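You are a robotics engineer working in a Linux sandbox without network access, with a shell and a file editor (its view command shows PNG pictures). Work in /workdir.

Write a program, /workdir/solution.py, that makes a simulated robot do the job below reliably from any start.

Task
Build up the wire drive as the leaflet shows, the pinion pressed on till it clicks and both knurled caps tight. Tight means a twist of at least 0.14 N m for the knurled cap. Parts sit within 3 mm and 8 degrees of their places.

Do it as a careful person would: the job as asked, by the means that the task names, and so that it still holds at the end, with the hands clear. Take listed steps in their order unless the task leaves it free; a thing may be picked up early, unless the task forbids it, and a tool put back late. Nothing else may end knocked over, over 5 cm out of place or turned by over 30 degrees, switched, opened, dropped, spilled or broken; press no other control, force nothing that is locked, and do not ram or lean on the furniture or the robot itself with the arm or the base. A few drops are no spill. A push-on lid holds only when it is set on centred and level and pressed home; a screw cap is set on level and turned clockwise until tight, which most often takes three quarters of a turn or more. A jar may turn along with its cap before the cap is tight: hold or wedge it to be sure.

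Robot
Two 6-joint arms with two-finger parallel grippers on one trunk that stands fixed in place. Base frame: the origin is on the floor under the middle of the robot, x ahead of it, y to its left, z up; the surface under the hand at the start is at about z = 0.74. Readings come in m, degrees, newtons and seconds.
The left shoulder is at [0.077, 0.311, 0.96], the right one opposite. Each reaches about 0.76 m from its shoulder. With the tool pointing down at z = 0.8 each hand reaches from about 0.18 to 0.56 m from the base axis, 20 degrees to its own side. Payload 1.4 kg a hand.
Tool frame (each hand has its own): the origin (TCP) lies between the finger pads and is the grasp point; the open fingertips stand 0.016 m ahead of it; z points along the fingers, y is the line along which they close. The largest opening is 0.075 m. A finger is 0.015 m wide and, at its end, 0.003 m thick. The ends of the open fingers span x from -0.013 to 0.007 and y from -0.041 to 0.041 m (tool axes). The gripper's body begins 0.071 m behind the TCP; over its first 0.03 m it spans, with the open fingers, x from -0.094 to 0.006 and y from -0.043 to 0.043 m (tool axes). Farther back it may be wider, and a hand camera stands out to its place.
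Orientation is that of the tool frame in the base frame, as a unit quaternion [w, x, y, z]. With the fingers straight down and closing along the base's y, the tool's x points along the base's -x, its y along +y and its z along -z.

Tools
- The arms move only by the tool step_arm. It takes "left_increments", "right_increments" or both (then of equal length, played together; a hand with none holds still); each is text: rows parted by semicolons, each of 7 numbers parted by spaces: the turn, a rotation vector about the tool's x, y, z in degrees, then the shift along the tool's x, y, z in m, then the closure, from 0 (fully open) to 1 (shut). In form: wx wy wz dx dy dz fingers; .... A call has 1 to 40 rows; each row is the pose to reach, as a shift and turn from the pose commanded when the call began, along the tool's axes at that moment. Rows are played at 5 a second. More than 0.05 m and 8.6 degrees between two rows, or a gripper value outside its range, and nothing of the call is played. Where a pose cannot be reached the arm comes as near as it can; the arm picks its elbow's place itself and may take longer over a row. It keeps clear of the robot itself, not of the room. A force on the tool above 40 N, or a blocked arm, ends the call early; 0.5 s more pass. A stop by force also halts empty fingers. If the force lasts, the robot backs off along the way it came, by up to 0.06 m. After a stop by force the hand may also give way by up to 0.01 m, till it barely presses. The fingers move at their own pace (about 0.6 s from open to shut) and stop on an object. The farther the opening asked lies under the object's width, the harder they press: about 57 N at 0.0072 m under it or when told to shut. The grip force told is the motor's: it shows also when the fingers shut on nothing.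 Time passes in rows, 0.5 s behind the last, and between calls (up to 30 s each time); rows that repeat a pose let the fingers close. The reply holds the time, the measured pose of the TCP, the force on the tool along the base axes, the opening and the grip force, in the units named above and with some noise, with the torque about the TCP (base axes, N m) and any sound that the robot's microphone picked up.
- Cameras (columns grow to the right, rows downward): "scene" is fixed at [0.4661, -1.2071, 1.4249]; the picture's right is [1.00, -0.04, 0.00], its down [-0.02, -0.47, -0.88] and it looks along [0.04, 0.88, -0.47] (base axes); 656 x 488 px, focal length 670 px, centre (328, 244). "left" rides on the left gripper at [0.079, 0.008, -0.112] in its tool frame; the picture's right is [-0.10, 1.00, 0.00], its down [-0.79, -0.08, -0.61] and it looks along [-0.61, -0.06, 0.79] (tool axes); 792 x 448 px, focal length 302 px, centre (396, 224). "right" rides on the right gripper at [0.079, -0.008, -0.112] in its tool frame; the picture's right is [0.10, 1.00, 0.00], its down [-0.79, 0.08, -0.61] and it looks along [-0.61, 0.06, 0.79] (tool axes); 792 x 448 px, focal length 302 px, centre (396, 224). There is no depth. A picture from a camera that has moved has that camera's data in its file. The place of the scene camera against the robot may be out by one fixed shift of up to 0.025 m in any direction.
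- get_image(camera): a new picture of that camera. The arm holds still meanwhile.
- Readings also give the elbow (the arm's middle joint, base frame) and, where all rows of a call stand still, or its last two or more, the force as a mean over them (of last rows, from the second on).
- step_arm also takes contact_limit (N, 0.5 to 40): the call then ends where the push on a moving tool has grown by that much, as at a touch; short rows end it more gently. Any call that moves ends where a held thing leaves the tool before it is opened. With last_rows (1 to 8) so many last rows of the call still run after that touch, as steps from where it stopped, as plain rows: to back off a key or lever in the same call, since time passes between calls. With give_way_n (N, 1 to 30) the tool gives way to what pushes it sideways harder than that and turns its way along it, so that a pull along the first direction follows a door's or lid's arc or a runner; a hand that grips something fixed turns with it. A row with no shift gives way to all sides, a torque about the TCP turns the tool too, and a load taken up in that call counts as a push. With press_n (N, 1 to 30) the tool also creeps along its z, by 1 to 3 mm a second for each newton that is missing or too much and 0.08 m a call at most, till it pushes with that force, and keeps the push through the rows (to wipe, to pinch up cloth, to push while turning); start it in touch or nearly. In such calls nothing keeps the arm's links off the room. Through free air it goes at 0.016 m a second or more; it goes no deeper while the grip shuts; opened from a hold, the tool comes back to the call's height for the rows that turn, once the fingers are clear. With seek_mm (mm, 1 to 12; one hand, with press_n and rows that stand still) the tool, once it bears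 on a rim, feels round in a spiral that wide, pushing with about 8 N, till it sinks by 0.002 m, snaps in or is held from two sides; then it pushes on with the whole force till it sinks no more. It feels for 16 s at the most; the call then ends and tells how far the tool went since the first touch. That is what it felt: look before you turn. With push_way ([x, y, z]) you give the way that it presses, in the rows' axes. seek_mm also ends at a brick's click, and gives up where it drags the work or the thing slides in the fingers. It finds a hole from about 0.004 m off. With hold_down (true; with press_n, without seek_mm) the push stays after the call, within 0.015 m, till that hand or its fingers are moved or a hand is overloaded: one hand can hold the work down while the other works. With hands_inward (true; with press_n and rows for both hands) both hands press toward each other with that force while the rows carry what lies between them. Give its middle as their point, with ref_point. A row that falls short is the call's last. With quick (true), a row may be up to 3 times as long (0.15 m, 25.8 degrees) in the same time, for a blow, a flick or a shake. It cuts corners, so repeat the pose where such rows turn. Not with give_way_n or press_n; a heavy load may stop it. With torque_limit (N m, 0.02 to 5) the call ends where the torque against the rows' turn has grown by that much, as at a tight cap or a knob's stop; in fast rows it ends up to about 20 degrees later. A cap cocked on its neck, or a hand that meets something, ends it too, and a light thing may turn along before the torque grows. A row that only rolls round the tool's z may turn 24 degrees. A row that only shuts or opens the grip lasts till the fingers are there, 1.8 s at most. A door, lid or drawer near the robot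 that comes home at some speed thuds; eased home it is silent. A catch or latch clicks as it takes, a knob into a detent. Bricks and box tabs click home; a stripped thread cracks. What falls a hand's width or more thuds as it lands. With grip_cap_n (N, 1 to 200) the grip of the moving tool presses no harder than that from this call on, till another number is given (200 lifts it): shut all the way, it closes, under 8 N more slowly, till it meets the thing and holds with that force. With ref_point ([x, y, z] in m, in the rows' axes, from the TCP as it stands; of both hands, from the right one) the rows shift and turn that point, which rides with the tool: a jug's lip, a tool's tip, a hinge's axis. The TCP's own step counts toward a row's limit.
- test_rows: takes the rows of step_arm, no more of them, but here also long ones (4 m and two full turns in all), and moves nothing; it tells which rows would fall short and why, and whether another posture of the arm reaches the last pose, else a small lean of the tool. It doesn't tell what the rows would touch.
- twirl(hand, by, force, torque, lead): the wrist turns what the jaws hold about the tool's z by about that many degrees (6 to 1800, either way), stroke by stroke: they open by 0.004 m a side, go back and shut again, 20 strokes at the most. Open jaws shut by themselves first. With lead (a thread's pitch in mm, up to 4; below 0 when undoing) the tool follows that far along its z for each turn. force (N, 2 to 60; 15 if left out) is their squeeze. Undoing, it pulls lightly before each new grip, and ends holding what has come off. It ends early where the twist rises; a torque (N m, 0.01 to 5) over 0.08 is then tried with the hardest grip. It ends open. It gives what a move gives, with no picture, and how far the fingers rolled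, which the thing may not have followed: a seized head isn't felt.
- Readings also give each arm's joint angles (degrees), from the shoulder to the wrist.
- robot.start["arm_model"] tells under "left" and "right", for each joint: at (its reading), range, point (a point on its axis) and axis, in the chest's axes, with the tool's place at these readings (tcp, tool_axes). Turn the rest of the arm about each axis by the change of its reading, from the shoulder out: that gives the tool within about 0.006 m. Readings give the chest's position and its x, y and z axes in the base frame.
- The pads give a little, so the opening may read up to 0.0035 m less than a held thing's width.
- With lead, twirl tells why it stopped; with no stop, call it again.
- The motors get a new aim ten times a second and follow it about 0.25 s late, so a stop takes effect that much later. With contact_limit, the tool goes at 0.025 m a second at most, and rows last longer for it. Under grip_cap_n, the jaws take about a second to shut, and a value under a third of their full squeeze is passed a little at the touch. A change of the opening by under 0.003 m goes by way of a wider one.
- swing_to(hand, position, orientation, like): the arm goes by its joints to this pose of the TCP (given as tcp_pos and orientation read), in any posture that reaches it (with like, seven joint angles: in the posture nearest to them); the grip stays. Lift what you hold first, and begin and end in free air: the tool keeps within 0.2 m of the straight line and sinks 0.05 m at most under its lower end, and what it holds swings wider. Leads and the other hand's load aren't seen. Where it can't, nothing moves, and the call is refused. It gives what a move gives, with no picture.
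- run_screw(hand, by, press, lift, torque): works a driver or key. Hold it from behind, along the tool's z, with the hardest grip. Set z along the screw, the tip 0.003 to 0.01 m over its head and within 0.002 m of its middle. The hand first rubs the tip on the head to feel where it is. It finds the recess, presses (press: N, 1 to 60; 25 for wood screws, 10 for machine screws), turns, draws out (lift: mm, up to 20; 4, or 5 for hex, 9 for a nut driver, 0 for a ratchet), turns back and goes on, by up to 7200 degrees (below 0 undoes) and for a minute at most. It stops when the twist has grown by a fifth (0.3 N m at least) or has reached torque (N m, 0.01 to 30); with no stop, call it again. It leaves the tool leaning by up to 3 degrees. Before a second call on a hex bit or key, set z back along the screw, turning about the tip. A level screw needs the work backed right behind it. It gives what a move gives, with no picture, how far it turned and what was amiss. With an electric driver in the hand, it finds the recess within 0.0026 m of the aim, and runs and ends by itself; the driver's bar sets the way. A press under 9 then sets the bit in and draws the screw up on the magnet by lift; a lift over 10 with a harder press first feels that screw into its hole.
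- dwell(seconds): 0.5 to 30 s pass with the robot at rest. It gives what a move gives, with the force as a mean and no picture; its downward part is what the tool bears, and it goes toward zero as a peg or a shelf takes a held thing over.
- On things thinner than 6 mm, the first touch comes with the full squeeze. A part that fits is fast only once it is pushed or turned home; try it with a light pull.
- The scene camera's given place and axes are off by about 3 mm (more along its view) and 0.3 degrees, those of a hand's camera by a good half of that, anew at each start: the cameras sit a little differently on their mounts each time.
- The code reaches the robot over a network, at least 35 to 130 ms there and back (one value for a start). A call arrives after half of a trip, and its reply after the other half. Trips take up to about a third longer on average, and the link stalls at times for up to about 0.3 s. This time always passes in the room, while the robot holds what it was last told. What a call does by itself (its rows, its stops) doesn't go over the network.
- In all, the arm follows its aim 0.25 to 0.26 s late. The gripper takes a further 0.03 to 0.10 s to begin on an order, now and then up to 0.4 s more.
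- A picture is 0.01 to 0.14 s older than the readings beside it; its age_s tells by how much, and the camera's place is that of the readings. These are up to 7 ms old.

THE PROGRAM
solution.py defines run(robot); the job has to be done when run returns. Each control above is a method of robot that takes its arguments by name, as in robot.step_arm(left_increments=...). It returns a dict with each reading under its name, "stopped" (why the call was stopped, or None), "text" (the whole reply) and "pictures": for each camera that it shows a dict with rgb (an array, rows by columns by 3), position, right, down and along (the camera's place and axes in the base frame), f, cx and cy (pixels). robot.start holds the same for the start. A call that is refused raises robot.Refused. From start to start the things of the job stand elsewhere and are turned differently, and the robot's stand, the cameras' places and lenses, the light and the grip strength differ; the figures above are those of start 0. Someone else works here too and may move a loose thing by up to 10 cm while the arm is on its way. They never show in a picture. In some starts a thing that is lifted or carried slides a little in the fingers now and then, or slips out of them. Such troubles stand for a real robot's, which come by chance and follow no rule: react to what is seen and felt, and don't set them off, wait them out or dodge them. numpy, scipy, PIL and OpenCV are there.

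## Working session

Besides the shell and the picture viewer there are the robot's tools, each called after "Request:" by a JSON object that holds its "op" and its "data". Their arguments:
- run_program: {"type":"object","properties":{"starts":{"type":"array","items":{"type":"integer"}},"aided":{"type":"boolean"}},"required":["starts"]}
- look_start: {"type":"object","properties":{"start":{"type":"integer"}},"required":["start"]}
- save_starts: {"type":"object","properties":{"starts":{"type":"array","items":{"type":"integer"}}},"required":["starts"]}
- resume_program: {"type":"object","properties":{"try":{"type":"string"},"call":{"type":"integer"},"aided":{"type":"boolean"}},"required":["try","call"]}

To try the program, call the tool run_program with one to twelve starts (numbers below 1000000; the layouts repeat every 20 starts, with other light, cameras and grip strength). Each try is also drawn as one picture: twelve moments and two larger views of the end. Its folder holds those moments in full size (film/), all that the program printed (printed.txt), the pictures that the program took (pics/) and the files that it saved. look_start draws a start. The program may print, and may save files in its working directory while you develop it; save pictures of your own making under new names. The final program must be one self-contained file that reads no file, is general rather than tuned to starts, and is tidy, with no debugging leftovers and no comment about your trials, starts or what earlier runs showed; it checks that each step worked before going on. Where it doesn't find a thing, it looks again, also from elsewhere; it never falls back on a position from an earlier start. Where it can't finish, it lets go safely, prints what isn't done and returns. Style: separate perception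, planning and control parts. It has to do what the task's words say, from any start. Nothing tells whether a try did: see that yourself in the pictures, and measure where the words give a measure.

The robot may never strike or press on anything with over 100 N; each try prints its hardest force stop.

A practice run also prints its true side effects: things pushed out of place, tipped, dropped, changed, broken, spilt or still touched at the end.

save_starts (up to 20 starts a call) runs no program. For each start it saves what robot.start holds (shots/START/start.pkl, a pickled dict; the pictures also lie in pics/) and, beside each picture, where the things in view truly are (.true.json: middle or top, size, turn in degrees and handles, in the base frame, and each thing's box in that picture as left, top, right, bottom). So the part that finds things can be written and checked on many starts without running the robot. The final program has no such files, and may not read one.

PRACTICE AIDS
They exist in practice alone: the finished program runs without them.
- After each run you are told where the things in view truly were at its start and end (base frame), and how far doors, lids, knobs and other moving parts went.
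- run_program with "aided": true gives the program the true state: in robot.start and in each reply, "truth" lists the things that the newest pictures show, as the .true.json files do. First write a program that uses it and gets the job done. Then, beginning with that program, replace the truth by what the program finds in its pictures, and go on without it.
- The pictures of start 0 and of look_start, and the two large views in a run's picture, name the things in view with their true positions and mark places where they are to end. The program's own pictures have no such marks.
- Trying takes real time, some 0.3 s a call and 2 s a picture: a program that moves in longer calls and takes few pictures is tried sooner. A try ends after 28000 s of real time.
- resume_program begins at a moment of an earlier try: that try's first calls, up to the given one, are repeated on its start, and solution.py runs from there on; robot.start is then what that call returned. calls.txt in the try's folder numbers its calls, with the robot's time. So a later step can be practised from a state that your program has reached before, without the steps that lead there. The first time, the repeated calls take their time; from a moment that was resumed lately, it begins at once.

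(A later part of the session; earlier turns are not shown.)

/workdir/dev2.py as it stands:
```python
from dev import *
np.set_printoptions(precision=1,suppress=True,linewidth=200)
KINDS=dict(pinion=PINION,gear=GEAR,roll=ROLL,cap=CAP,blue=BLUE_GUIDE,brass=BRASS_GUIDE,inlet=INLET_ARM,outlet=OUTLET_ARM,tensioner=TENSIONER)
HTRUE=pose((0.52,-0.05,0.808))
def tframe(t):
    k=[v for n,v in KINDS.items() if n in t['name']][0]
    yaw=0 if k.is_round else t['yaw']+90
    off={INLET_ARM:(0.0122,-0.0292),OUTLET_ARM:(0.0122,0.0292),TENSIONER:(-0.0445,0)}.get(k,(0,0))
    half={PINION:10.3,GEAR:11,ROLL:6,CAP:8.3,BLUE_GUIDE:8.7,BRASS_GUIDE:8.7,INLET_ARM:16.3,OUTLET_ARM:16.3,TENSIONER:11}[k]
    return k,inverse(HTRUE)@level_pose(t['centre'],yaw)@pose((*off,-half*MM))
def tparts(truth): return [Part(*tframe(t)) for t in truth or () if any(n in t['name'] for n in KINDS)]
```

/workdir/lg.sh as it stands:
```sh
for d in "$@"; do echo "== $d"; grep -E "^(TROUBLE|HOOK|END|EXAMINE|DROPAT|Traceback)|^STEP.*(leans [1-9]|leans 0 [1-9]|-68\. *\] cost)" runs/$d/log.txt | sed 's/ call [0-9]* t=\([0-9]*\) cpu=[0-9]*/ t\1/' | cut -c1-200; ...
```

```bash
cd /workdir && ./lg.sh 037_start4{1,2,3,4}; cat kv.py
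```

```text
== 037_start41
DROPAT pinion row 15 of 36 [-76.3  22.   33.5] t141
TROUBLE forced slip t146
EXAMINE pinion [-57.4  29.1 -58.3] 1 [30, 0] [-58.   28.8 -58. ] lean 0.4 TRUE [-0.   0.2  0. ] tilt 0 t170
DROPAT drive gear row 7 of 17 [-11.6  92.3  97.1] t277
TROUBLE forced slip t281
EXAMINE drive gear [-23.3  93.7  16.4] 3 [105, 107, 105, 22] [-19.2  96.8  11.2] lean 0.1 TRUE [ 0.2  0.2 -0.2] tilt 0 t311
DROPAT brass wire guide row 5 of 13 [  15.6 -102.1   85.4] t514
TROUBLE forced slip t517
EXAMINE brass wire guide [   2.2 -135.6  -52.5] 3 [18, 96, -3, 24, 24] [   1.1 -136.1  -51.5] lean 1.9 TRUE [-0.1  0.1 -0.5] tilt 0 t548
DROPAT knurled cap row 2 of 15 [ 50.1 217.6   1.7] t625
TROUBLE forced slip t628
EXAMINE knurled cap [ 65.7 227.1 -59.9] 3 [104, 89, 103, 88, 105, 89] [ 66.2 226.3 -61.9] lean 2.0 TRUE [-0.2  0.7  1.9] tilt 0 t657
END t1243
== 037_start42
DROPAT pinion row 11 of 14 [-24.8  -4.2  58.5] t136
TROUBLE forced slip t141
EXAMINE pinion [ 165.7 -137.5  -52.8] 1 [23, 23] [ 171.5 -143.3  -52.3] lean 103.7 TRUE [-266.5  178.3   -5.7] tilt 0 t164
HOOK pinion right [ 169.8 -133.8  -51.8] [-53.  -28.2   0. ] t164
EXAMINE pinion [ 179.6 -136.2  -52.3] 0 [] t213
EXAMINE pinion [-94.9  36.8 -57.8] 3 [58, 3, 60, 10, 61, 13] [-94.8  35.5 -57.6] lean 0.1 TRUE [-0.2 -0.5 -0.4] tilt 0 t249
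DROPAT feed roll row 10 of 14 [-11.8  47.1  68.8] t388
TROUBLE forced slip t392
EXAMINE feed roll [ 25.1 184.5 -60.6] 3 [195, -12, 194, 4, 194, -6] [ 25.9 184.1 -61.9] lean 0.2 TRUE [ 0.1 -0.1 -0.1] tilt 0 t415
DROPAT knurled cap row 2 of 18 [  3.3 365.1  -4.3] t615
TROUBLE forced slip t617
EXAMINE knurled cap [ 12.9 389.5 -61. ] 3 [81, 59, 82, 62, 83, 63] [  9.9 390.5 -57.5] lean 0.3 TRUE [ 2.1 -2.5 -2.5] tilt 0 t648
DROPAT tensioner row 9 of 21 [  42.5 -182.1   43.6] t1200
TROUBLE forced slip t1204
EXAMINE tensioner [  68.7 -193.3  -57.4] 3 [209, 208, 209, 83, 209, 208] [  69.4 -194.1  -57.1] lean 74.3 TRUE [-0.4  0.1  0.1] tilt 75 t1231
STEP tensioner right hold 3 0 10 leans 74 0 yaws -18 20 from [  30.5 -170.8  -60.2] to [  40. -280.  -68.] cost 23 t1231
END t1322
== 037_start43
DROPAT drive gear row 5 of 17 [-42.  114.   61.8] t234
TROUBLE forced slip t237
EXAMINE drive gear [-58.7 142.3 -57.2] 3 [153, 16, 151, 152, -13] [-58.6 142.2 -57.5] lean 0.2 TRUE [-0.4 -0.2  0.5] tilt 0 t277
DROPAT feed roll row 3 of 14 [ 60.5 176.7  25. ] t363
TROUBLE forced slip t366
EXAMINE feed roll [ 60.  215.6 -60.9] 3 [204, 46, 206, 11, 204, -10] [ 62.1 214.8 -64. ] lean 0.4 TRUE [-1.1  0.2  2. ] tilt 0 t390
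DROPAT blue wire guide row 9 of 18 [ 33.7 -19.8 113.3] t512
TROUBLE forced slip t516
EXAMINE blue wire guide [ 37.5 -17.1   9.1] 3 [70, 72, 72, 72, 67, 25] [ 37.2 -18.   10.1] lean 92.1 TRUE [ 0.8  0.  -0.1] tilt 90 t554
TROUBLE no grip suits the part t554
EXAMINE blue wire guide [ 37.2 -18.6  11.1] 3 [67, 67, 67, 62, 65, 32] [ 37.2 -18.   10. ] lean 91.7 TRUE [ 0.8  0.  -0. ] tilt 90 t613
TROUBLE no grip suits the part t613
EXAMINE blue wire guide [ 36.6 -19.8  12.4] 3 [69, 69, 69, 69, 37, 69] [ 37.2 -18.   10. ] lean 91.7 TRUE [ 0.8 -0.  -0. ] tilt 90 t678
TROUBLE no grip suits the part t678
EXAMINE blue wire guide [ 37.  -18.4   9.6] 3 [73, 29, 28, 67, 3, 8] [ 37.5 -17.6   9.8] lean 91.0 TRUE [ 0.5 -0.4  0.2] tilt 90 t737
TROUBLE no grip suits the part t737
EXAMINE blue wire guide [ 36.7 -18.2  11. ] 3 [64, 65, 69, 65, 63, -1] [ 37.2 -17.9  10. ] lean 91.7 TRUE [ 0.8 -0.1  0. ] tilt 90 t782
TROUBLE no grip suits the part t782
EXAMINE blue wire guide [ 36.3 -20.7  13.2] 3 [64, 62, 64, 23, 64, 24] [ 37.3 -18.    9.9] lean 91.5 TRUE [0.7 0.  0.1] tilt 90 t834
TROUBLE no grip suits the part t834
EXAMINE blue wire guide [ 39.7 -15.5   8.6] 3 [80, 82, 81, 80, 84, 85] [ 37.8 -17.6   9.7] lean 90.7 TRUE [ 0.2 -0.4  0.3] tilt 90 t881
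TROUBLE no grip suits the part t881
EXAMINE blue wire guide [ 35.7 -18.3  12.1] 3 [64, 64, 59, 60, 57, 26] [ 37.3 -18.    9.9] lean 91.7 TRUE [ 0.7 -0.   0.1] tilt 90 t929
TROUBLE no grip suits the part t929
EXAMINE blue wire guide [ 39.7 -15.5   8.5] 3 [85, 87, 87, 89, 87, 87] [ 37.6 -17.7   9.8] lean 90.6 TRUE [ 0.4 -0.3  0.2] tilt 90 t975
TROUBLE no grip suits the part t975
END t1007
== 037_start44
DROPAT drive gear row 15 of 19 [-14.  -48.9  94.5] t202
TROUBLE forced slip t208
EXAMINE drive gear [ 20.4 -14.1  14.4] 3 [88, 58, 88, -10, 89, 86] [ 22.1 -14.5  13.5] lean 134.0 TRUE [-0.1 -0.5  0.5] tilt 134 t244
STEP drive gear right hold 1 0 -130 leans 134 85 yaws -145 100 from [ 18.9 -21.8  22. ] to [-140.  -100.   -46.2] cost 219 t244
TROUBLE the fingers missed the part t289
EXAMINE drive gear [ 25.4 -14.4  14.6] 3 [96, -8, 95, -42, 95, 93] [ 26.4 -14.1  13.2] lean 133.9 TRUE [-0.4  0.1  0.8] tilt 134 t318
STEP drive gear right hold 1 0 -165 leans 134 120 yaws 125 100 from [ 27.1 -22.   21.7] to [-140.  -100.   -44.6] cost 257 t318
TROUBLE the grip does not suit the part as it lies t349
TROUBLE no grip suits the part t349
EXAMINE drive gear [ 26.3 -14.1  13.5] 3 [89, -6, 91, -25, 91, 92] [ 26.3 -14.1  13.3] lean 133.3 TRUE [-0.3  0.1  0.7] tilt 134 t382
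STEP drive gear right hold 1 0 -165 leans 133 120 yaws 125 100 from [ 27.  -22.1  22.1] to [-140.  -100.   -44.6] cost 258 t382
TROUBLE the grip does not suit the part as it lies t415
HOOK drive gear left [ 28.5 -20.   22.1] [10.4 59.1  0. ] t415
EXAMINE drive gear [25.7 -3.9 11.2] 3 [115, -16, 115, -5, 115, -1] [25.9 -4.1 10.8] lean 179.4 TRUE [0.1 0.1 0.2] tilt 180 t482
STEP drive gear right hold 1 0 -120 leans 179 75 yaws -21 100 from [26.  -4.1 22.1] to [-140.  -100.   -46.8] cost 201 t482
TROUBLE the fingers missed the part t524
EXAMINE drive gear [ 187.  -232.   -46.1] 0 [] t527
EXAMINE drive gear [28.1 -2.  10. ] 3 [102, 103, -3, 102, -9] [26.9 -3.4 10.8] lean 179.4 TRUE [0.1 0.4 0.2] tilt 180 t573
STEP drive gear right hold 1 0 -120 leans 179 75 yaws -41 100 from [27.  -3.4 22.1] to [-140.  -100.   -46.8] cost 201 t573
TROUBLE the fingers missed the part t616
EXAMINE drive gear [28.2 -4.4 11.6] 3 [104, 1, 105, -9, 105, -47] [28.8 -4.2 10.9] lean 179.3 TRUE [0.2 0.2 0.1] tilt 180 t643
STEP drive gear right hold 1 0 -120 leans 179 75 yaws 36 100 from [29.  -4.1 22.1] to [-140.  -100.   -46.8] cost 201 t643
TROUBLE the fingers missed the part t682
EXAMINE drive gear [28.2 -5.1 11.6] 3 [102, 3, 102, -15, 102, -12] [28.8 -4.9 10.9] lean 179.5 TRUE [ 0.2 -0.1  0.1] tilt 180 t702
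STEP drive gear right hold 1 0 -120 leans 179 75 yaws 7 100 from [28.9 -4.9 22.1] to [-140.  -100.   -46.8] cost 201 t702
EXAMINE drive gear [-135.1 -150.1  -54.3] 3 [120, -25, 118, -21, 118, -26] [-135.6 -150.   -55.2] lean 133.6 TRUE [ 0.6 -0.   1.2] tilt 134 t767
STEP drive gear right hold 1 0 100 leans 134 50 yaws 57 100 from [-138.8 -157.3  -46. ] to [-140.  -100.   -51.2] cost 159 t767
TROUBLE the fingers missed the part t798
EXAMINE drive gear [-135.7 -150.7  -54.3] 3 [119, -27, 120, -15, 120] [-135.4 -149.8  -54.8] lean 132.9 TRUE [ 0.4 -0.2 -0.2] tilt 133 t817
STEP drive gear right hold 1 0 100 leans 133 50 yaws 53 100 from [-138.5 -157.2  -45.9] to [-140.  -100.   -51.2] cost 159 t817
EXAMINE drive gear [-144.8 -105.2  -51. ] 3 [106, 38, 108, -27, 111, 36] [-142.3 -103.2  -57.2] lean 0.5 TRUE [0.3 0.2 0.2] tilt 0 t876
DROPAT blue wire guide row 3 of 18 [ -11.3 -210.2   52.3] t1035
TROUBLE forced slip t1038
EXAMINE blue wire guide [   6.2 -212.1  -55.8] 3 [73, 73, 72, 71, 74, 74] [  -3.8 -214.2  -50. ] lean 1.8 TRUE [-0.2  1.2 -2. ] tilt 0 t1067
DROPAT knurled cap row 1 of 16 [ 62. 280. -12.] t1257
TROUBLE forced slip t1260
EXAMINE knurled cap [ 65.2 334.9 -62.6] 3 [109, 89, 109, 89, 110, 90] [ 63.8 336.5 -62.1] lean 2.6 TRUE [ 0.2 -2.5  2.1] tilt 0 t1292
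DROPAT knurled cap row 5 of 19 [ 44.7 170.   35.9] t1550
TROUBLE forced slip t1554
EXAMINE knurled cap [ 34.4 165.6 -61.9] 2 [66, 53, 65, 53] [ 33.3 165.9 -60.6] lean 1.9 TRUE [-0.3  0.1  0.6] tilt 0 t1575
HOOK inlet pressure arm right [ 117.8 -116.8  -68. ] [-14.5 -58.2   0. ] t1785
EXAMINE inlet pressure arm [  92.1 -127.3  -51.3] 0 [] t1816
EXAMINE inlet pressure arm [  81.  -128.2  -62.3] 0 [] t1832
EXAMINE inlet pressure arm [  23.3 -131.3   17. ] 3 [] t1873
EXAMINE inlet pressure arm [  91.2 -126.3  -50.6] 0 [] t1904
EXAMINE inlet pressure arm [  92.5 -127.6  -50.9] 0 [] t1919
EXAMINE inlet pressure arm [  92.2 -127.7  -50.1] 0 [] t1934
EXAMINE inlet pressure arm [  93.1 -127.3  -51.5] 0 [] t1958
EXAMINE inlet pressure arm [  92.1 -126.3  -52. ] 0 [] t1972
EXAMINE inlet pressure arm [-72.2  37.   24.7] 3 [] t2016
EXAMINE inlet pressure arm [196.8 114.9 -51.6] 0 [] t2048
EXAMINE inlet pressure arm [121.2  77.9  30.5] 0 [] t2073
EXAMINE inlet pressure arm [67.1 65.7 30.3] 3 [] t2129
TROUBLE the part was not found t2140
EXAMINE inlet pressure arm [90.7 50.  28.7] 1 [] t2182
EXAMINE inlet pressure arm [202.1 114.7 -59.4] 0 [] t2208
EXAMINE inlet pressure arm [88.5 59.6 26.5] 1 [] t2260
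EXAMINE inlet pressure arm [   8.7 -127.9   25.3] 3 [] t2302
EXAMINE inlet pressure arm [  91.3 -126.4  -50.6] 0 [] t2323
EXAMINE inlet pressure arm [  92.6 -127.4  -51.3] 0 [] t2334
EXAMINE inlet pressure arm [  92.3 -127.6  -50. ] 0 [] t2345
EXAMINE inlet pressure arm [  91.7 -128.7  -50.8] 0 [] t2364
EXAMINE inlet pressure arm [  92.5 -125.8  -52. ] 0 [] t2375
TROUBLE the part was not found t2375
END t2389
"""kv.py run n n n ... [-o overlay] [-f full] [-c x,y,z crop at point] : contact sheet of kept pictures"""
from dev2 import *
import _all
_all.log=lambda *a:None;_all.mm=lambda v:np.round(np.asarray(v)*1e3,1);_all.mmd=lambda a,b:'';_all.keep=lambda *a:None;_all.truly=lambda *a:'';_all.truly_any=lambda *a:'';_all.clock=lambda:''
mm=_all.mm
def mmd(a,b):
    s=np.r_[b[:3,3]-a[:3,3],turn_vector(b@inverse(a))];return '[%.1f %.1f %.1f|%.1f %.1f %.1f]'%(*s[:3]*1e3,*np.degrees(s[3:]))
KN={k.name:k for k,_ in STEPS}
def kload(run,n):
    d=pickle.load(open(glob.glob(f'/workdir/runs/{run}')[0]+f'/k{int(n):03d}.pkl','rb'))
    d['picture']['rgb']=cv2.imdecode(d['picture']['rgb'],cv2.IMREAD_COLOR);return d
def kscene(d):
    S=Scene();S.loose=[Part(KN[n],f,s) for n,f,s in d['loose']];S.fitted=[Part(KN[n],f) for n,f in d['fitted']];S.holders={KN[n]:f for n,f in d['holders'].items()};return S
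def kview(d,things=()):
    T=d['tool'];return View(d['picture'],T@d['mount'],[(s,f,1.2*MM) for s,f in fingers_at(T,d['gap'])+[(PALM,T)]+list(things)])
if __name__=='__main__':
    a=sys.argv[1:];over='-o' in a;full='-f' in a;at=[np.array(eval(x[2:]))*MM for x in a if x.startswith('-c')];sc=([int(x[2:]) for x in a if x.startswith('-s')]+[3])[0]
    a=[x for x in a if x[0]!='-'];ims=[];run=None
    for x in a:
        if '_' in x: run=x;continue
        d=kload(run,x);v=kview(d)
        items=[]
        if over:
            items=[t for t in kscene(d).things() if t[0] is not HOLDER]
            if d['load']: items.append((KN[d['load']].shape,d['tool']@d['held']))
        if full: im=draw(v,items,1)
        else:
            im=draw(v,items,sc);c=v.project(at[0] if at else apply(d['tool'],[0,0,0.018]));cx,cy=int((792-c[0])*sc),int((448-c[1])*sc)
            im=np.pad(im,((240,240),(320,320),(0,0)));cx=np.clip(cx,0,792*sc);cy=np.clip(cy,0,448*sc);im=im[cy+30:cy+450,cx+40:cx+600].copy()
        ims.append(label(im,f'{run} {x}'))
    sheet(ims,min(2 if full else 3,len(ims)),'/workdir/v/a.png')
```

```bash
cd /workdir && awk '/^DROPAT drive gear/{f=1} f' runs/037_start44/log.txt | awk '/^DROPAT blue/{exit} {print}' | grep -E "^(STEP|TROUBLE|HOOK)|locate|at grip|grip_cap|held" | cut -c1-200
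```

```text
TROUBLE forced slip call 92 t=208 cpu=97
STEP drive gear right hold 1 0 -130 leans 134 85 yaws -145 100 from [ 18.9 -21.8  22. ] to [-140.  -100.   -46.2] cost 219 call 104 t=244 cpu=143
  locate 0.92 104 [0.0 0.1 0.1|0.1 -0.0 -0.2] TRUE [  3.1   6.7 -19. ] yaw 34 tilt 134
  locate 0.89 107 [0.4 -1.3 -0.5|0.1 -0.0 -0.2] TRUE [  2.6   8.  -18.5] yaw 34 tilt 134
  at grip [0.7 -0.4 1.1|0.1 0.2 -0.3]
    r rows 1 {'grip_cap_n': 200} miss [-4.2  1.2  0.8] F [-3.6 -1.6  3. ] T [ 2. -2. -3.] gap 39.9 
TROUBLE the fingers missed the part call 112 t=289 cpu=145
STEP drive gear right hold 1 0 -165 leans 134 120 yaws 125 100 from [ 27.1 -22.   21.7] to [-140.  -100.   -44.6] cost 257 call 120 t=318 cpu=190
  locate 0.63 70 [1.4 1.4 -1.4|-0.1 0.0 1.8] TRUE [ -2.4   6.6 -17.3] yaw -5 tilt 134
TROUBLE the grip does not suit the part as it lies call 122 t=349 cpu=191
TROUBLE no grip suits the part call 122 t=349 cpu=197
STEP drive gear right hold 1 0 -165 leans 133 120 yaws 125 100 from [ 27.  -22.1  22.1] to [-140.  -100.   -44.6] cost 258 call 130 t=382 cpu=243
  locate 0.58 68 [1.5 2.1 -1.6|-0.0 0.0 1.4] TRUE [ -2.5   6.  -17.5] yaw -5 tilt 134
TROUBLE the grip does not suit the part as it lies call 132 t=415 cpu=244
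HOOK drive gear left [ 28.5 -20.   22.1] [10.4 59.1  0. ] call 132 t=415 cpu=251
STEP drive gear right hold 1 0 -120 leans 179 75 yaws -21 100 from [26.  -4.1 22.1] to [-140.  -100.   -46.8] cost 201 call 148 t=482 cpu=302
  locate 0.86 72 [0.4 1.2 0.1|0.2 -0.2 -0.5] TRUE [ -0.4  -1.1 -22.2] yaw -5 tilt 180
  locate 0.69 52 [-0.8 -0.8 -0.0|0.2 -0.2 -0.0] TRUE [  0.4  -0.4 -22. ] yaw -5 tilt 180
  at grip [0.6 0.8 -0.1|-0.3 0.5 -0.0]
    r rows 1 {'grip_cap_n': 200} miss [-0.4 -1.3 -0.3] F [-1.6 -0.8  0.3] T [ 1.  1. -1.] gap 39.7 
TROUBLE the fingers missed the part call 156 t=524 cpu=305
STEP drive gear right hold 1 0 -120 leans 179 75 yaws -41 100 from [27.  -3.4 22.1] to [-140.  -100.   -46.8] cost 201 call 166 t=573 cpu=366
  locate 0.83 67 [0.6 -1.0 0.7|0.1 -0.2 -0.2] TRUE [ -0.6   1.4 -22.8] yaw -5 tilt 180
  locate 0.67 58 [-1.1 0.6 -0.3|-0.0 -0.3 0.0] TRUE [  0.5   0.8 -21.8] yaw -5 tilt 180
  at grip [0.8 0.4 0.3|0.0 0.3 0.1]
    r rows 1 {'grip_cap_n': 200} miss [ 0.6 -1.7  0.5] F [-1.6 -0.7  0.7] T [ 0.  0. -1.] gap 40.1 
TROUBLE the fingers missed the part call 174 t=616 cpu=369
STEP drive gear right hold 1 0 -120 leans 179 75 yaws 36 100 from [29.  -4.1 22.1] to [-140.  -100.   -46.8] cost 201 call 182 t=643 cpu=412
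  locate 0.88 72 [0.0 -1.4 0.0|0.2 -0.0 -0.3] TRUE [ -0.    1.5 -22.1] yaw -5 tilt 180
  locate 0.60 59 [-0.8 -1.8 0.1|0.2 -0.2 -0.0] TRUE [  0.8   3.3 -22.2] yaw -5 tilt 180
  at grip [0.8 -0.2 -1.6|-0.2 0.4 -0.3]
    r rows 1 {'grip_cap_n': 200} miss [-1.7  1.1 -0.5] F [-2.1 -1.6  1.1] T [-2. -3.  1.] gap 39.8 
TROUBLE the fingers missed the part call 190 t=682 cpu=413
STEP drive gear right hold 1 0 -120 leans 179 75 yaws 7 100 from [28.9 -4.9 22.1] to [-140.  -100.   -46.8] cost 201 call 198 t=702 cpu=441
  locate 0.90 64 [-0.7 -1.7 0.0|0.1 0.1 -0.2] TRUE [  0.8   1.6 -22.1] yaw -6 tilt 180
  locate 0.75 62 [-1.6 1.2 0.0|0.1 -0.3 -0.0] TRUE [  2.3   0.4 -22.1] yaw -6 tilt 180
  at grip [0.1 -0.1 -1.2|0.0 0.6 -0.0]
    r rows 1 {'grip_cap_n': 200} miss [-1.9  0.1  0. ] F [-0.9 -0.2  0.3] T [3. 2. 0.] gap 40.3 
  held 43 0.91 [0.3 -0.1 -0.7|0.5 -0.4 -0.1] 0.93  TRUE [  1.9   1.5 -21.9] yaw -7 tilt 180
  held 109 0.81 [-0.1 -0.1 0.0|-0.2 -0.0 0.0] 0.82  0.82  TRUE [  5.6 -10.4  -9.2] yaw 112 tilt 75
STEP drive gear right hold 1 0 100 leans 134 50 yaws 57 100 from [-138.8 -157.3  -46. ] to [-140.  -100.   -51.2] cost 159 call 220 t=767 cpu=470
  locate 0.87 106 [-1.4 -0.5 0.2|0.0 -0.0 0.5] TRUE [  5.3   7.8 -19.2] yaw 75 tilt 134
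  locate 0.82 110 [1.1 -1.3 0.1|0.1 -0.1 -0.0] TRUE [  4.1   9.1 -19.1] yaw 75 tilt 134
  at grip [-0.4 -0.1 0.2|0.4 -0.0 -0.4]
    r rows 1 {'grip_cap_n': 200} miss [-1.3  0.4  0.6] F [-1.9 -0.3  0.8] T [-3.  0. -3.] gap 40.1 
TROUBLE the fingers missed the part call 228 t=798 cpu=471
STEP drive gear right hold 1 0 100 leans 133 50 yaws 53 100 from [-138.5 -157.2  -45.9] to [-140.  -100.   -51.2] cost 159 call 236 t=817 cpu=492
  locate 0.90 107 [-0.8 -0.9 0.4|0.0 -0.0 0.3] TRUE [  4.4   8.2 -20.5] yaw 75 tilt 133
  locate 0.79 110 [1.0 -1.5 0.4|-0.0 0.0 -0.1] TRUE [  3.4   9.7 -20.4] yaw 75 tilt 133
  at grip [0.3 0.7 0.5|0.3 0.1 -0.4]
    r rows 1 {'grip_cap_n': 200} miss [-0.6  1.4  0.5] F [0.  1.2 0.4] T [3. 5. 1.] gap 40.6 
  held 81 0.71 [0.1 0.3 0.2|-0.2 0.1 -0.0] 0.69  TRUE [  3.4   8.2 -20.3] yaw 75 tilt 133
  held 81 0.60 [-0.1 0.2 0.0|0.3 -0.1 0.1] 0.63  0.64  TRUE [-1.6  7.5 -3.7] yaw 102 tilt 51
STEP drive gear right hold 0 0 20 leans 0 0 yaws 27 30 from [-142.3 -103.2  -68. ] to [  0. -32.   0.] cost 4 call 258 t=876 cpu=514
  locate 0.79 146 [-0.0 1.2 0.1|-0.0 0.1 0.0] TRUE [ 0.3 -1.1 -0.1] yaw 103 tilt 0
  locate 0.79 148 [0.0 -0.7 0.1|-0.0 0.1 -0.0] TRUE [ 0.3 -0.4 -0.1] yaw 103 tilt 0
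  at grip [-1.1 -0.2 0.1|-0.2 0.0 -0.2]
    r rows 1 {'grip_cap_n': 200} miss [-1.2 -0.6  0.5] F [-1.5 -0.5 -0.3] T [-3. -2.  3.] gap 17.0 
  held 108 0.79 [0.3 0.2 0.0|-0.1 0.0 0.0] 0.79  TRUE [ 0.5 -1.  -0. ] yaw 103 tilt 0
  held 105 0.84 [-0.2 -0.0 0.1|0.0 0.2 -0.0] 0.84  0.84  TRUE [-0.5  0.2  0.1] yaw 106 tilt 0
  held 105 0.82 [-0.0 -0.0 0.0|0.0 0.1 -0.0] 0.83  0.82  TRUE [ 0.3  0.4 -0.2] yaw 106 tilt 0
  held 105 0.85 [-0.1 -0.0 0.0|0.0 0.0 -0.0] 0.85  0.85  TRUE [-0.2  0.5  0.2] yaw 106 tilt 0
STEP feed roll left hold 0 0 25 leans 0 0 yaws -20 -60 from [ 41.2 196.3 -68. ] to [ 0. 32.  9.] cost 6 call 280 t=919 cpu=521
  locate 0.76 211 [-0.3 0.1 -0.3|0.1 0.1 2.0] TRUE [2.2 0.1 0.3] yaw -7 tilt 0
  locate 0.76 213 [1.0 1.5 -0.6|0.1 0.0 0.0] TRUE [ 1.3 -1.4  0.6] yaw -7 tilt 0
  at grip [-0.4 -0.3 0.9|-0.0 0.1 0.0]
    l rows 1 {'grip_cap_n': 200} miss [-0.1 -0.2  1.7] F [-1.2  0.1  2.1] T [ 0.  2. -2.] gap 35.6 
  held 196 0.73 [-0.3 0.3 -0.4|0.1 -0.1 -0.1] 0.73  TRUE [ 0.7 -1.9 -0.5] yaw -7 tilt 0
  held 196 0.72 [-0.0 -0.1 -0.2|0.2 0.2 0.0] 0.72  0.72  TRUE [ 0.  -1.2 -0.6] yaw -47 tilt 0
  held 196 0.76 [0.1 -0.2 -0.1|0.0 0.0 0.0] 0.76  0.76  TRUE [ 0.1 -0.   0.2] yaw -47 tilt 0
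  held 190 0.73 [0.0 -0.1 -0.0|-0.1 -0.0 0.0] 0.74  0.74  TRUE [-0.3 -0.1 -0.2] yaw -47 tilt 0
  held 196 0.76 [0.0 -0.1 -0.1|0.1 0.0 -0.0] 0.76  0.76  TRUE [-0.1 -0.   0.4] yaw -47 tilt 0
  held 180 0.76 [0.1 0.0 0.0|-0.0 -0.2 -0.0] 0.76  0.74  TRUE [-0.3  0.  -0.3] yaw -47 tilt 0
STEP feed roll left hold 0 0 35 leans 0 0 yaws -20 -40 from [140.9 207.7 -68. ] to [  0. -32.   9.] cost 7 call 310 t=962 cpu=531
  locate 0.68 201 [-1.4 0.5 -0.5|0.1 0.2 4.6] TRUE [ 4.7 -1.4  0.5] yaw 12 tilt 0
  locate 0.66 201 [2.6 1.4 -1.8|0.1 0.2 0.0] TRUE [ 2.2 -2.8  1.8] yaw 12 tilt 0
  at grip [-0.1 1.1 -0.8|-0.1 0.0 0.2]
    l rows 1 {'grip_cap_n': 200} miss [ 0.1 -0.2  1.9] F [-1.6 -0.6  2.1] T [6. 5. 1.] gap 35.6 
  held 180 0.66 [0.1 0.1 -0.4|0.0 -0.1 -0.0] 0.67  TRUE [ 2.  -2.7  1.6] yaw 12 tilt 0
  held 182 0.67 [0.1 -0.0 0.1|-0.1 -0.4 -0.1] 0.68  0.68  TRUE [ 0.9 -1.3 -0.6] yaw -8 tilt 0
  held 182 0.67 [0.1 -0.0 0.0|-0.0 -0.1 -0.0] 0.67  0.68  TRUE [ 0.6 -0.9 -0.8] yaw -8 tilt 1
  held 182 0.67 [0.2 0.0 -0.1|0.1 -0.1 -0.1] 0.68  0.67  TRUE [-0.2 -1.  -0.8] yaw -7 tilt 1
  held 181 0.66 [0.0 -0.1 -0.0|0.1 0.1 -0.0] 0.67  0.67  TRUE [ 0.4 -0.8 -0.5] yaw -7 tilt 1
  held 182 0.67 [0.1 0.0 -0.0|0.0 -0.2 -0.0] 0.67  0.68  TRUE [ 0.  -1.2 -0.6] yaw -7 tilt 1
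  held 181 0.67 [0.0 -0.1 -0.0|0.0 0.1 0.0] 0.67  0.66  TRUE [ 0.5 -1.2 -0.8] yaw -7 tilt 1
  held 181 0.67 [0.2 -0.1 -0.0|-0.0 -0.3 -0.1] 0.68  0.68  TRUE [-0.2 -0.7 -0.9] yaw -7 tilt 0
STEP blue wire guide right hold 1 0 40 leans 0 0 yaws 1 0 from [ -29.8 -245.6  -50.5] to [18.8 92.   0. ] cost 15 call 346 t=1010 cpu=544
  locate 0.91 56 [-2.6 -0.2 -0.5|-0.1 0.0 6.4] TRUE [-1.3 -0.3  0.3] yaw 0 tilt 0
  locate 0.86 57 [-0.7 -0.2 0.3|-0.1 0.0 -0.7] TRUE [-0.6 -0.2 -0.5] yaw 0 tilt 0
  at grip [0.2 -0.4 -0.0|0.0 0.4 0.4]
    r rows 1 {'grip_cap_n': 200} miss [-1.   0.2  0.6] F [0.1 0.3 0.7] T [0. 1. 2.] gap 18.7 
  held 40 0.85 [-0.2 -0.1 -0.5|0.1 0.1 -0.0] 0.87  TRUE [0.7 1.1 0.3] yaw 0 tilt 0
```

```bash
cd /workdir && grep -n -E "pic |EXAMINE" runs/037_start43/log.txt | awk '/EXAMINE blue/{print last; print; exit} {last=$0}' | cut -c1-150; grep -A14 "^HOOK inlet" runs/037_start44/log.txt | cut -c1-200; grep -B3 -A12 "^EXAMINE pinion \[ 165" runs/037_start42/log.txt | cut -c1-160; grep "^have" runs/037_start42/log.txt
```

```text
430:  pic 73 call 224 t=554 cpu=240
431:EXAMINE blue wire guide [ 37.5 -17.1   9.1] 3 [70, 72, 72, 72, 67, 25] [ 37.2 -18.   10.1] lean 92.1 TRUE [ 0.8  0.  -0.1] tilt 90 call 224 t=554 
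HOOK inlet pressure arm right [ 117.8 -116.8  -68. ] [-14.5 -58.2   0. ] call 661 t=1785 cpu=747
    r rows 20  miss [ 0.6 -1.4  0. ] F [1.8 0.  0.9] T [0. 2. 0.] gap 0.0 
  housing 0.86 86 [0.1 -2.0 2.4|0.9 0.0 0.5]
  pic 187 call 663 t=1799 cpu=748
    r rows 8  miss [-2.2 -0.8  2.1] F [-3.8  0.2  1.1] T [-1.  0.  3.] gap 0.0 
  housing 0.79 123 [2.8 2.4 -1.1|0.2 -0.4 0.0]
  pic 188 call 665 t=1802 cpu=749
    r rows 33 {'contact_limit': 20} miss [1.5 4.4 4.1] F [3.1 1.5 0.6] T [ 2.  1. -4.] gap 0.0 
    r rows 8  miss [-0.3  1.  -2.8] F [ 0.  -0.5 -0.6] T [ 0. -1. -1.] gap 0.0 
    r rows 15  miss [ 1.5  0.4 -1.1] F [ 2.4  0.3 -0.3] T [2. 0. 1.] gap 75.0 
  housing 0.70 599 [-1.3 1.2 -0.3|-0.1 0.1 0.3]
  pic 189 call 669 t=1816 cpu=750
EXAMINE inlet pressure arm [  92.1 -127.3  -51.3] 0 [] call 669 t=1816 cpu=762
    r rows 10  miss [0.8 0.2 0.9] F [ 2.   0.4 -0.2] T [5. 1. 1.] gap 75.0 
  housing 0.23 760 [-4.0 3.6 1.3|0.7 0.5 -0.1]
    r rows 13  miss [-1.6 -0.1  1.5] F [-0.8  0.2  0. ] T [-2.  2.  0.] gap 74.8 
  housing 0.97 112 [1.8 -1.4 -0.9|-0.2 0.2 -0.1]
  pic 19 call 49 t=164 cpu=96
EXAMINE pinion [ 165.7 -137.5  -52.8] 1 [23, 23] [ 171.5 -143.3  -52.3] lean 103.7 TRUE [-266.5  178.3   -5.7] tilt 0 call 49 t=164 cpu=102
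HOOK pinion right [ 169.8 -133.8  -51.8] [-53.  -28.2   0. ] call 49 t=164 cpu=137
    r rows 16  miss [0.1 0.1 1.3] F [-0.6  0.   1.3] T [-2.  1. -2.] gap 0.0 
  housing 0.00 0 [0.0 0.0 0.0|0.0 0.0 0.0]
  pic 20 call 51 t=197 cpu=137
    r rows 9  miss [2.1 0.2 4.6] F [-5.9  0.4  0.4] T [ 1. -4.  4.] gap 0.0 
  housing 0.00 0 [0.0 0.0 0.0|0.0 0.0 0.0]
  pic 21 call 53 t=200 cpu=137
    r rows 33 {'contact_limit': 20} miss [-1.2  0.4 -2.5] F [ 1.9 -0.9 -1. ] T [-4.  3. -3.] gap 0.0 
    r rows 6  miss [ 0.3  0.6 -1.9] F [ 0.7 -0.1 -2. ] T [4. 1. 1.] gap 0.0 
    r rows 14  miss [ 0.8  1.1 -2. ] F [ 0.7 -0.2 -1.4] T [ 2.  0. -1.] gap 74.9 
  housing 0.74 407 [-0.6 1.1 -0.4|-0.3 -0.1 0.0]
  pic 22 call 57 t=213 cpu=138
have tensioner 0.31 [ -19.1 -362.6  -68. ] -100 TRUE [ 1.8  0.4 -0. ] yaw -100 tilt 0
have inlet pressure arm 0.80 [  40.6 -249.7  -68. ] -19 
have outlet pressure arm 0.74 [ 196.3 -234.5  -68. ] -4 TRUE [ 2.4  2.  -0.3] yaw -3 tilt 0
have tensioner 0.60 [  96.4 -337.   -68. ] -111 TRUE [ 2.3  1.3 -0. ] yaw -112 tilt 0
have blue wire guide 0.57 [ -30.9 -245.   -50.5] 5 TRUE [ 0.9  0.  -0.2] yaw 0 tilt 0
have brass wire guide 0.47 [ -31.6 -187.6  -50.5] 0 TRUE [ 1.6  2.6 -0.2] yaw 0 tilt 0
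have knurled cap 0.85 [ -9.5 407.9 -68. ] 0 TRUE [ 2.5 -0.9 -0.3] yaw 18 tilt 0
have drive gear 0.66 [-46.7 347.9 -68. ] 0 TRUE [ 1.7  0.1 -0. ] yaw -9 tilt 0
have knurled cap 0.85 [ 15.2 347.5 -68. ] 0 TRUE [ 0.8 -0.5 -0.3] yaw -5 tilt 0
have drive gear 0.69 [-55.3 271.7 -68. ] 0 TRUE [ 1.3 -0.7 -0. ] yaw 30 tilt 0
have feed roll 0.53 [ 87.5 264.5 -68. ] 0 TRUE [ 2.5 -1.5 -0. ] yaw 1 tilt 0
have pinion 0.72 [-76.8 169.2 -68. ] 0 TRUE [-0.2  0.8 -0.3] yaw -34 tilt 0
have feed roll 0.73 [ 31.1 175.4 -68. ] 0 TRUE [-1.1 -0.4 -0. ] yaw 13 tilt 0
```

```bash
cd /workdir && export OMP_NUM_THREADS=1 OPENBLAS_NUM_THREADS=1; python kv.py 037_start42 18 19 037_start43 72 73 037_start44 188 189 -f
```

```text
(no output)
```

View /workdir/v/a.png

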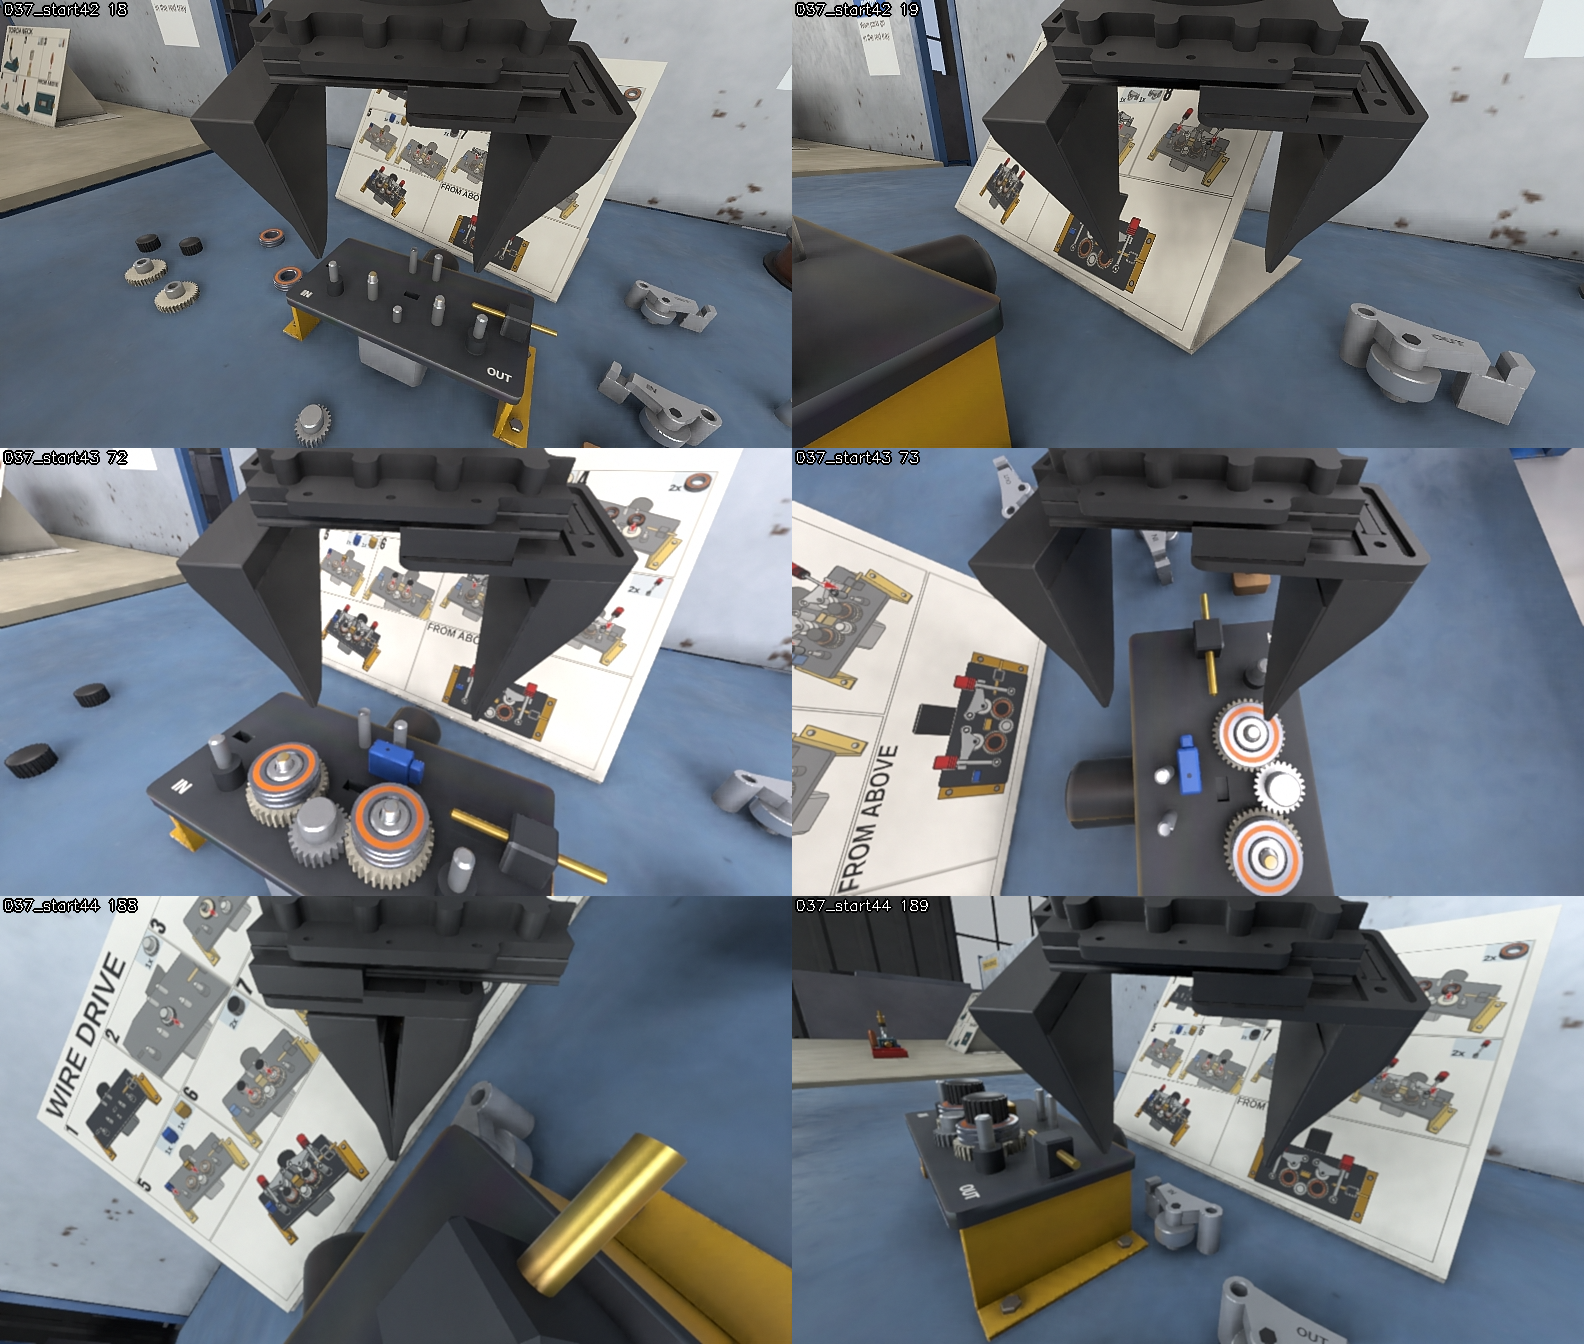

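```bash
cd /workdir && sed -n '/def draw_out/,/def withdraw/p' src_v3/j_work.py; grep -h -A12 "^HOOK" runs/03[2-4]*/log.txt | grep -E "HOOK|locate|new|gone|TROUBLE" | cut -c1-160 | head -30; cat t32.py
```

```text
    def draw_out(self, part):
        """Slides a part along the bench with the shut fingers, to where it may be gripped."""
        hook = self.planner.hook(part, self.rig.terrain(part))
        if not hook:
            self.scene.loose.remove(part)
            raise Trouble("no grip suits the part")
        side, tool, pull = hook
        log('HOOK', part.kind.name, side, mm(part.frame[:3, 3]), mm(pull), clock()) #D
        hand = self.rig.hands[side]
        hand.opening = 1 * MM
        self.rig.travel(hand, shifted(raised(tool, 25 * MM), pull / 2))
        self.surveyor.observe(hand)
        hand.line(raised(tool, 12 * MM), pace=4 * MM)
        self.surveyor.observe(hand)
        pressed = raised(tool, -6 * MM)
        hand.line(pressed, shifted(pressed, pull), pace=2.5 * MM, contact_limit=20)
        part.frame = shifted(part.frame, (hand.tool - tool)[:3, 3] * (0.85, 0.85, 0))
        part.score = min(part.score, 0.25)
        hand.line(raised(hand.tool, 25 * MM), pace=4 * MM)

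    def withdraw(self, hand):
HOOK pinion left [ 94.4  67.9 -68. ] [-2.1 60.   0. ] call 31 t=94 cpu=83
HOOK inlet pressure arm right [ 117.5 -116.7  -68. ] [-14.5 -58.2   0. ] call 390 t=856 cpu=209
HOOK pinion left [ 90.3  75.8 -68. ] [ 6.3 59.7  0. ] call 31 t=98 cpu=90
from t29 import *
part=int(sys.argv[1])
for i in [i for i in range(part,66,2) if len(sys.argv)<3 or any(a in D[i]['name'] or a==str(i) for a in sys.argv[2:])]:
    vs=[(c[-1],c[-2]) for c in cases({i})]
    if not vs: continue
    e=D[i];kind=KN[e['name']];t0=time.time();vs=[v for _,v in sorted(vs,key=lambda x:x[0])][:3]
    F=[StrayFinder(v,kind) for v in vs];near=lambda p:np.linalg.norm(p-e['at'],axis=1)<0.04+kind.shape.size
    gs=[p.frame for f in F[:2] for p in f.find(near)]
    if not gs: print(i,e['name'],'none');continue
    R=sorted((joint_fit(F,g) for g in gs),key=lambda r:-r[1]);f,m=R[0]
    alt=[r[1] for r in R if not Part(kind,r[0]).is_like(Part(kind,f))]
    ang=max(np.degrees(np.arccos(np.clip(unit(a.camera[:3,3]-e['at'])@unit(b.camera[:3,3]-e['at']),-1,1))) for a in vs for b in vs)
    low=apply(f,kind.shape.corners)[:,2].min()
    print(i,e['name'],len(vs),'ang%.0f'%ang,'tilt',e['tilt'],'%.1f'%lean_of(f),mm(apply(f,kind.shape.middle)-e['at']),'low %.1f'%((low-BENCH*(low<-0.03))*1e3),'m %.0f'%m,'alt %.0f'%max(alt,default=0),'t%.0f'%(time.time()-t0),'' if right(e,kind,f) else 'WRONG',flush=True)
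```

```bash
cd /workdir && cat t29.py; cat dev2.py | head -60
```

```text
from kv import *
import _all
KN['junk']=Kind('junk',Shape().mass((-12,12),(-12,12),(-10,10)).done(),{},[],[],0)
D=pickle.load(open('drops.pkl','rb'))
def cases(sel=None):
    for i,e in enumerate(D):
        if sel is not None and i not in sel: continue
        for k,n in enumerate(e['pics']):
            d=kload(e['run'],n);S=kscene(d);v=kview(d,S.things());v0=kview(d,S.fixtures()[:1])
            pts=e['at']+np.array(list(itertools.product((-0.01,0,0.01),repeat=3)))*(1,1,0.3)
            dist=np.linalg.norm(e['at']-v.camera[:3,3])
            if v0.shows(pts,12).mean()>0.7 and dist<0.34: yield i,k,e,d,S,v,dist
def right(e,kind,frame):
    t=lean_of(frame);dt=abs(t-e['tilt'])
    if kind in (ROLL,TENSIONER): dt=min(dt,abs(180-t-e['tilt']))
    return np.linalg.norm(apply(frame,kind.shape.middle)-e['at'])<9*MM and dt<12
if __name__=='__main__':
    part=int(sys.argv[1]);out=[]
    for i,k,e,d,S,v,dist in cases(set(i for i in range(part,66,2) if len(sys.argv)<3 or sys.argv[2] in D[i]['name'])):
        kind=KN[e['name']];t0=time.time();area=e['at'][:2]+np.array([[-0.1],[0.1]])
        fits=StrayFinder(v,kind).find(area)
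        ok=[right(e,kind,f.frame) for s,f,c in fits]
        out.append((i,k,dist,[(s,f.frame,f.score,f.count,c) for s,f,c in fits],ok))
        m=[f.count*(f.score-0.45) for s,f,c in fits];b=int(np.argmax(m)) if fits else None
        print(i,k,e['name'],e['tilt'],'d%.2f'%dist,'t%.1f'%(time.time()-t0),'first ok',ok.index(True) if any(ok) else None,'best',b,ok[b] if fits else None,'%.2f'%fits[b][1].score if fits else '',flush=True)
    pickle.dump(out,open(f'st{part}.pkl','wb'))
from dev import *
np.set_printoptions(precision=1,suppress=True,linewidth=200)
KINDS=dict(pinion=PINION,gear=GEAR,roll=ROLL,cap=CAP,blue=BLUE_GUIDE,brass=BRASS_GUIDE,inlet=INLET_ARM,outlet=OUTLET_ARM,tensioner=TENSIONER)
HTRUE=pose((0.52,-0.05,0.808))
def tframe(t):
    k=[v for n,v in KINDS.items() if n in t['name']][0]
    yaw=0 if k.is_round else t['yaw']+90
    off={INLET_ARM:(0.0122,-0.0292),OUTLET_ARM:(0.0122,0.0292),TENSIONER:(-0.0445,0)}.get(k,(0,0))
    half={PINION:10.3,GEAR:11,ROLL:6,CAP:8.3,BLUE_GUIDE:8.7,BRASS_GUIDE:8.7,INLET_ARM:16.3,OUTLET_ARM:16.3,TENSIONER:11}[k]
    return k,inverse(HTRUE)@level_pose(t['centre'],yaw)@pose((*off,-half*MM))
def tparts(truth): return [Part(*tframe(t)) for t in truth or () if any(n in t['name'] for n in KINDS)]
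```

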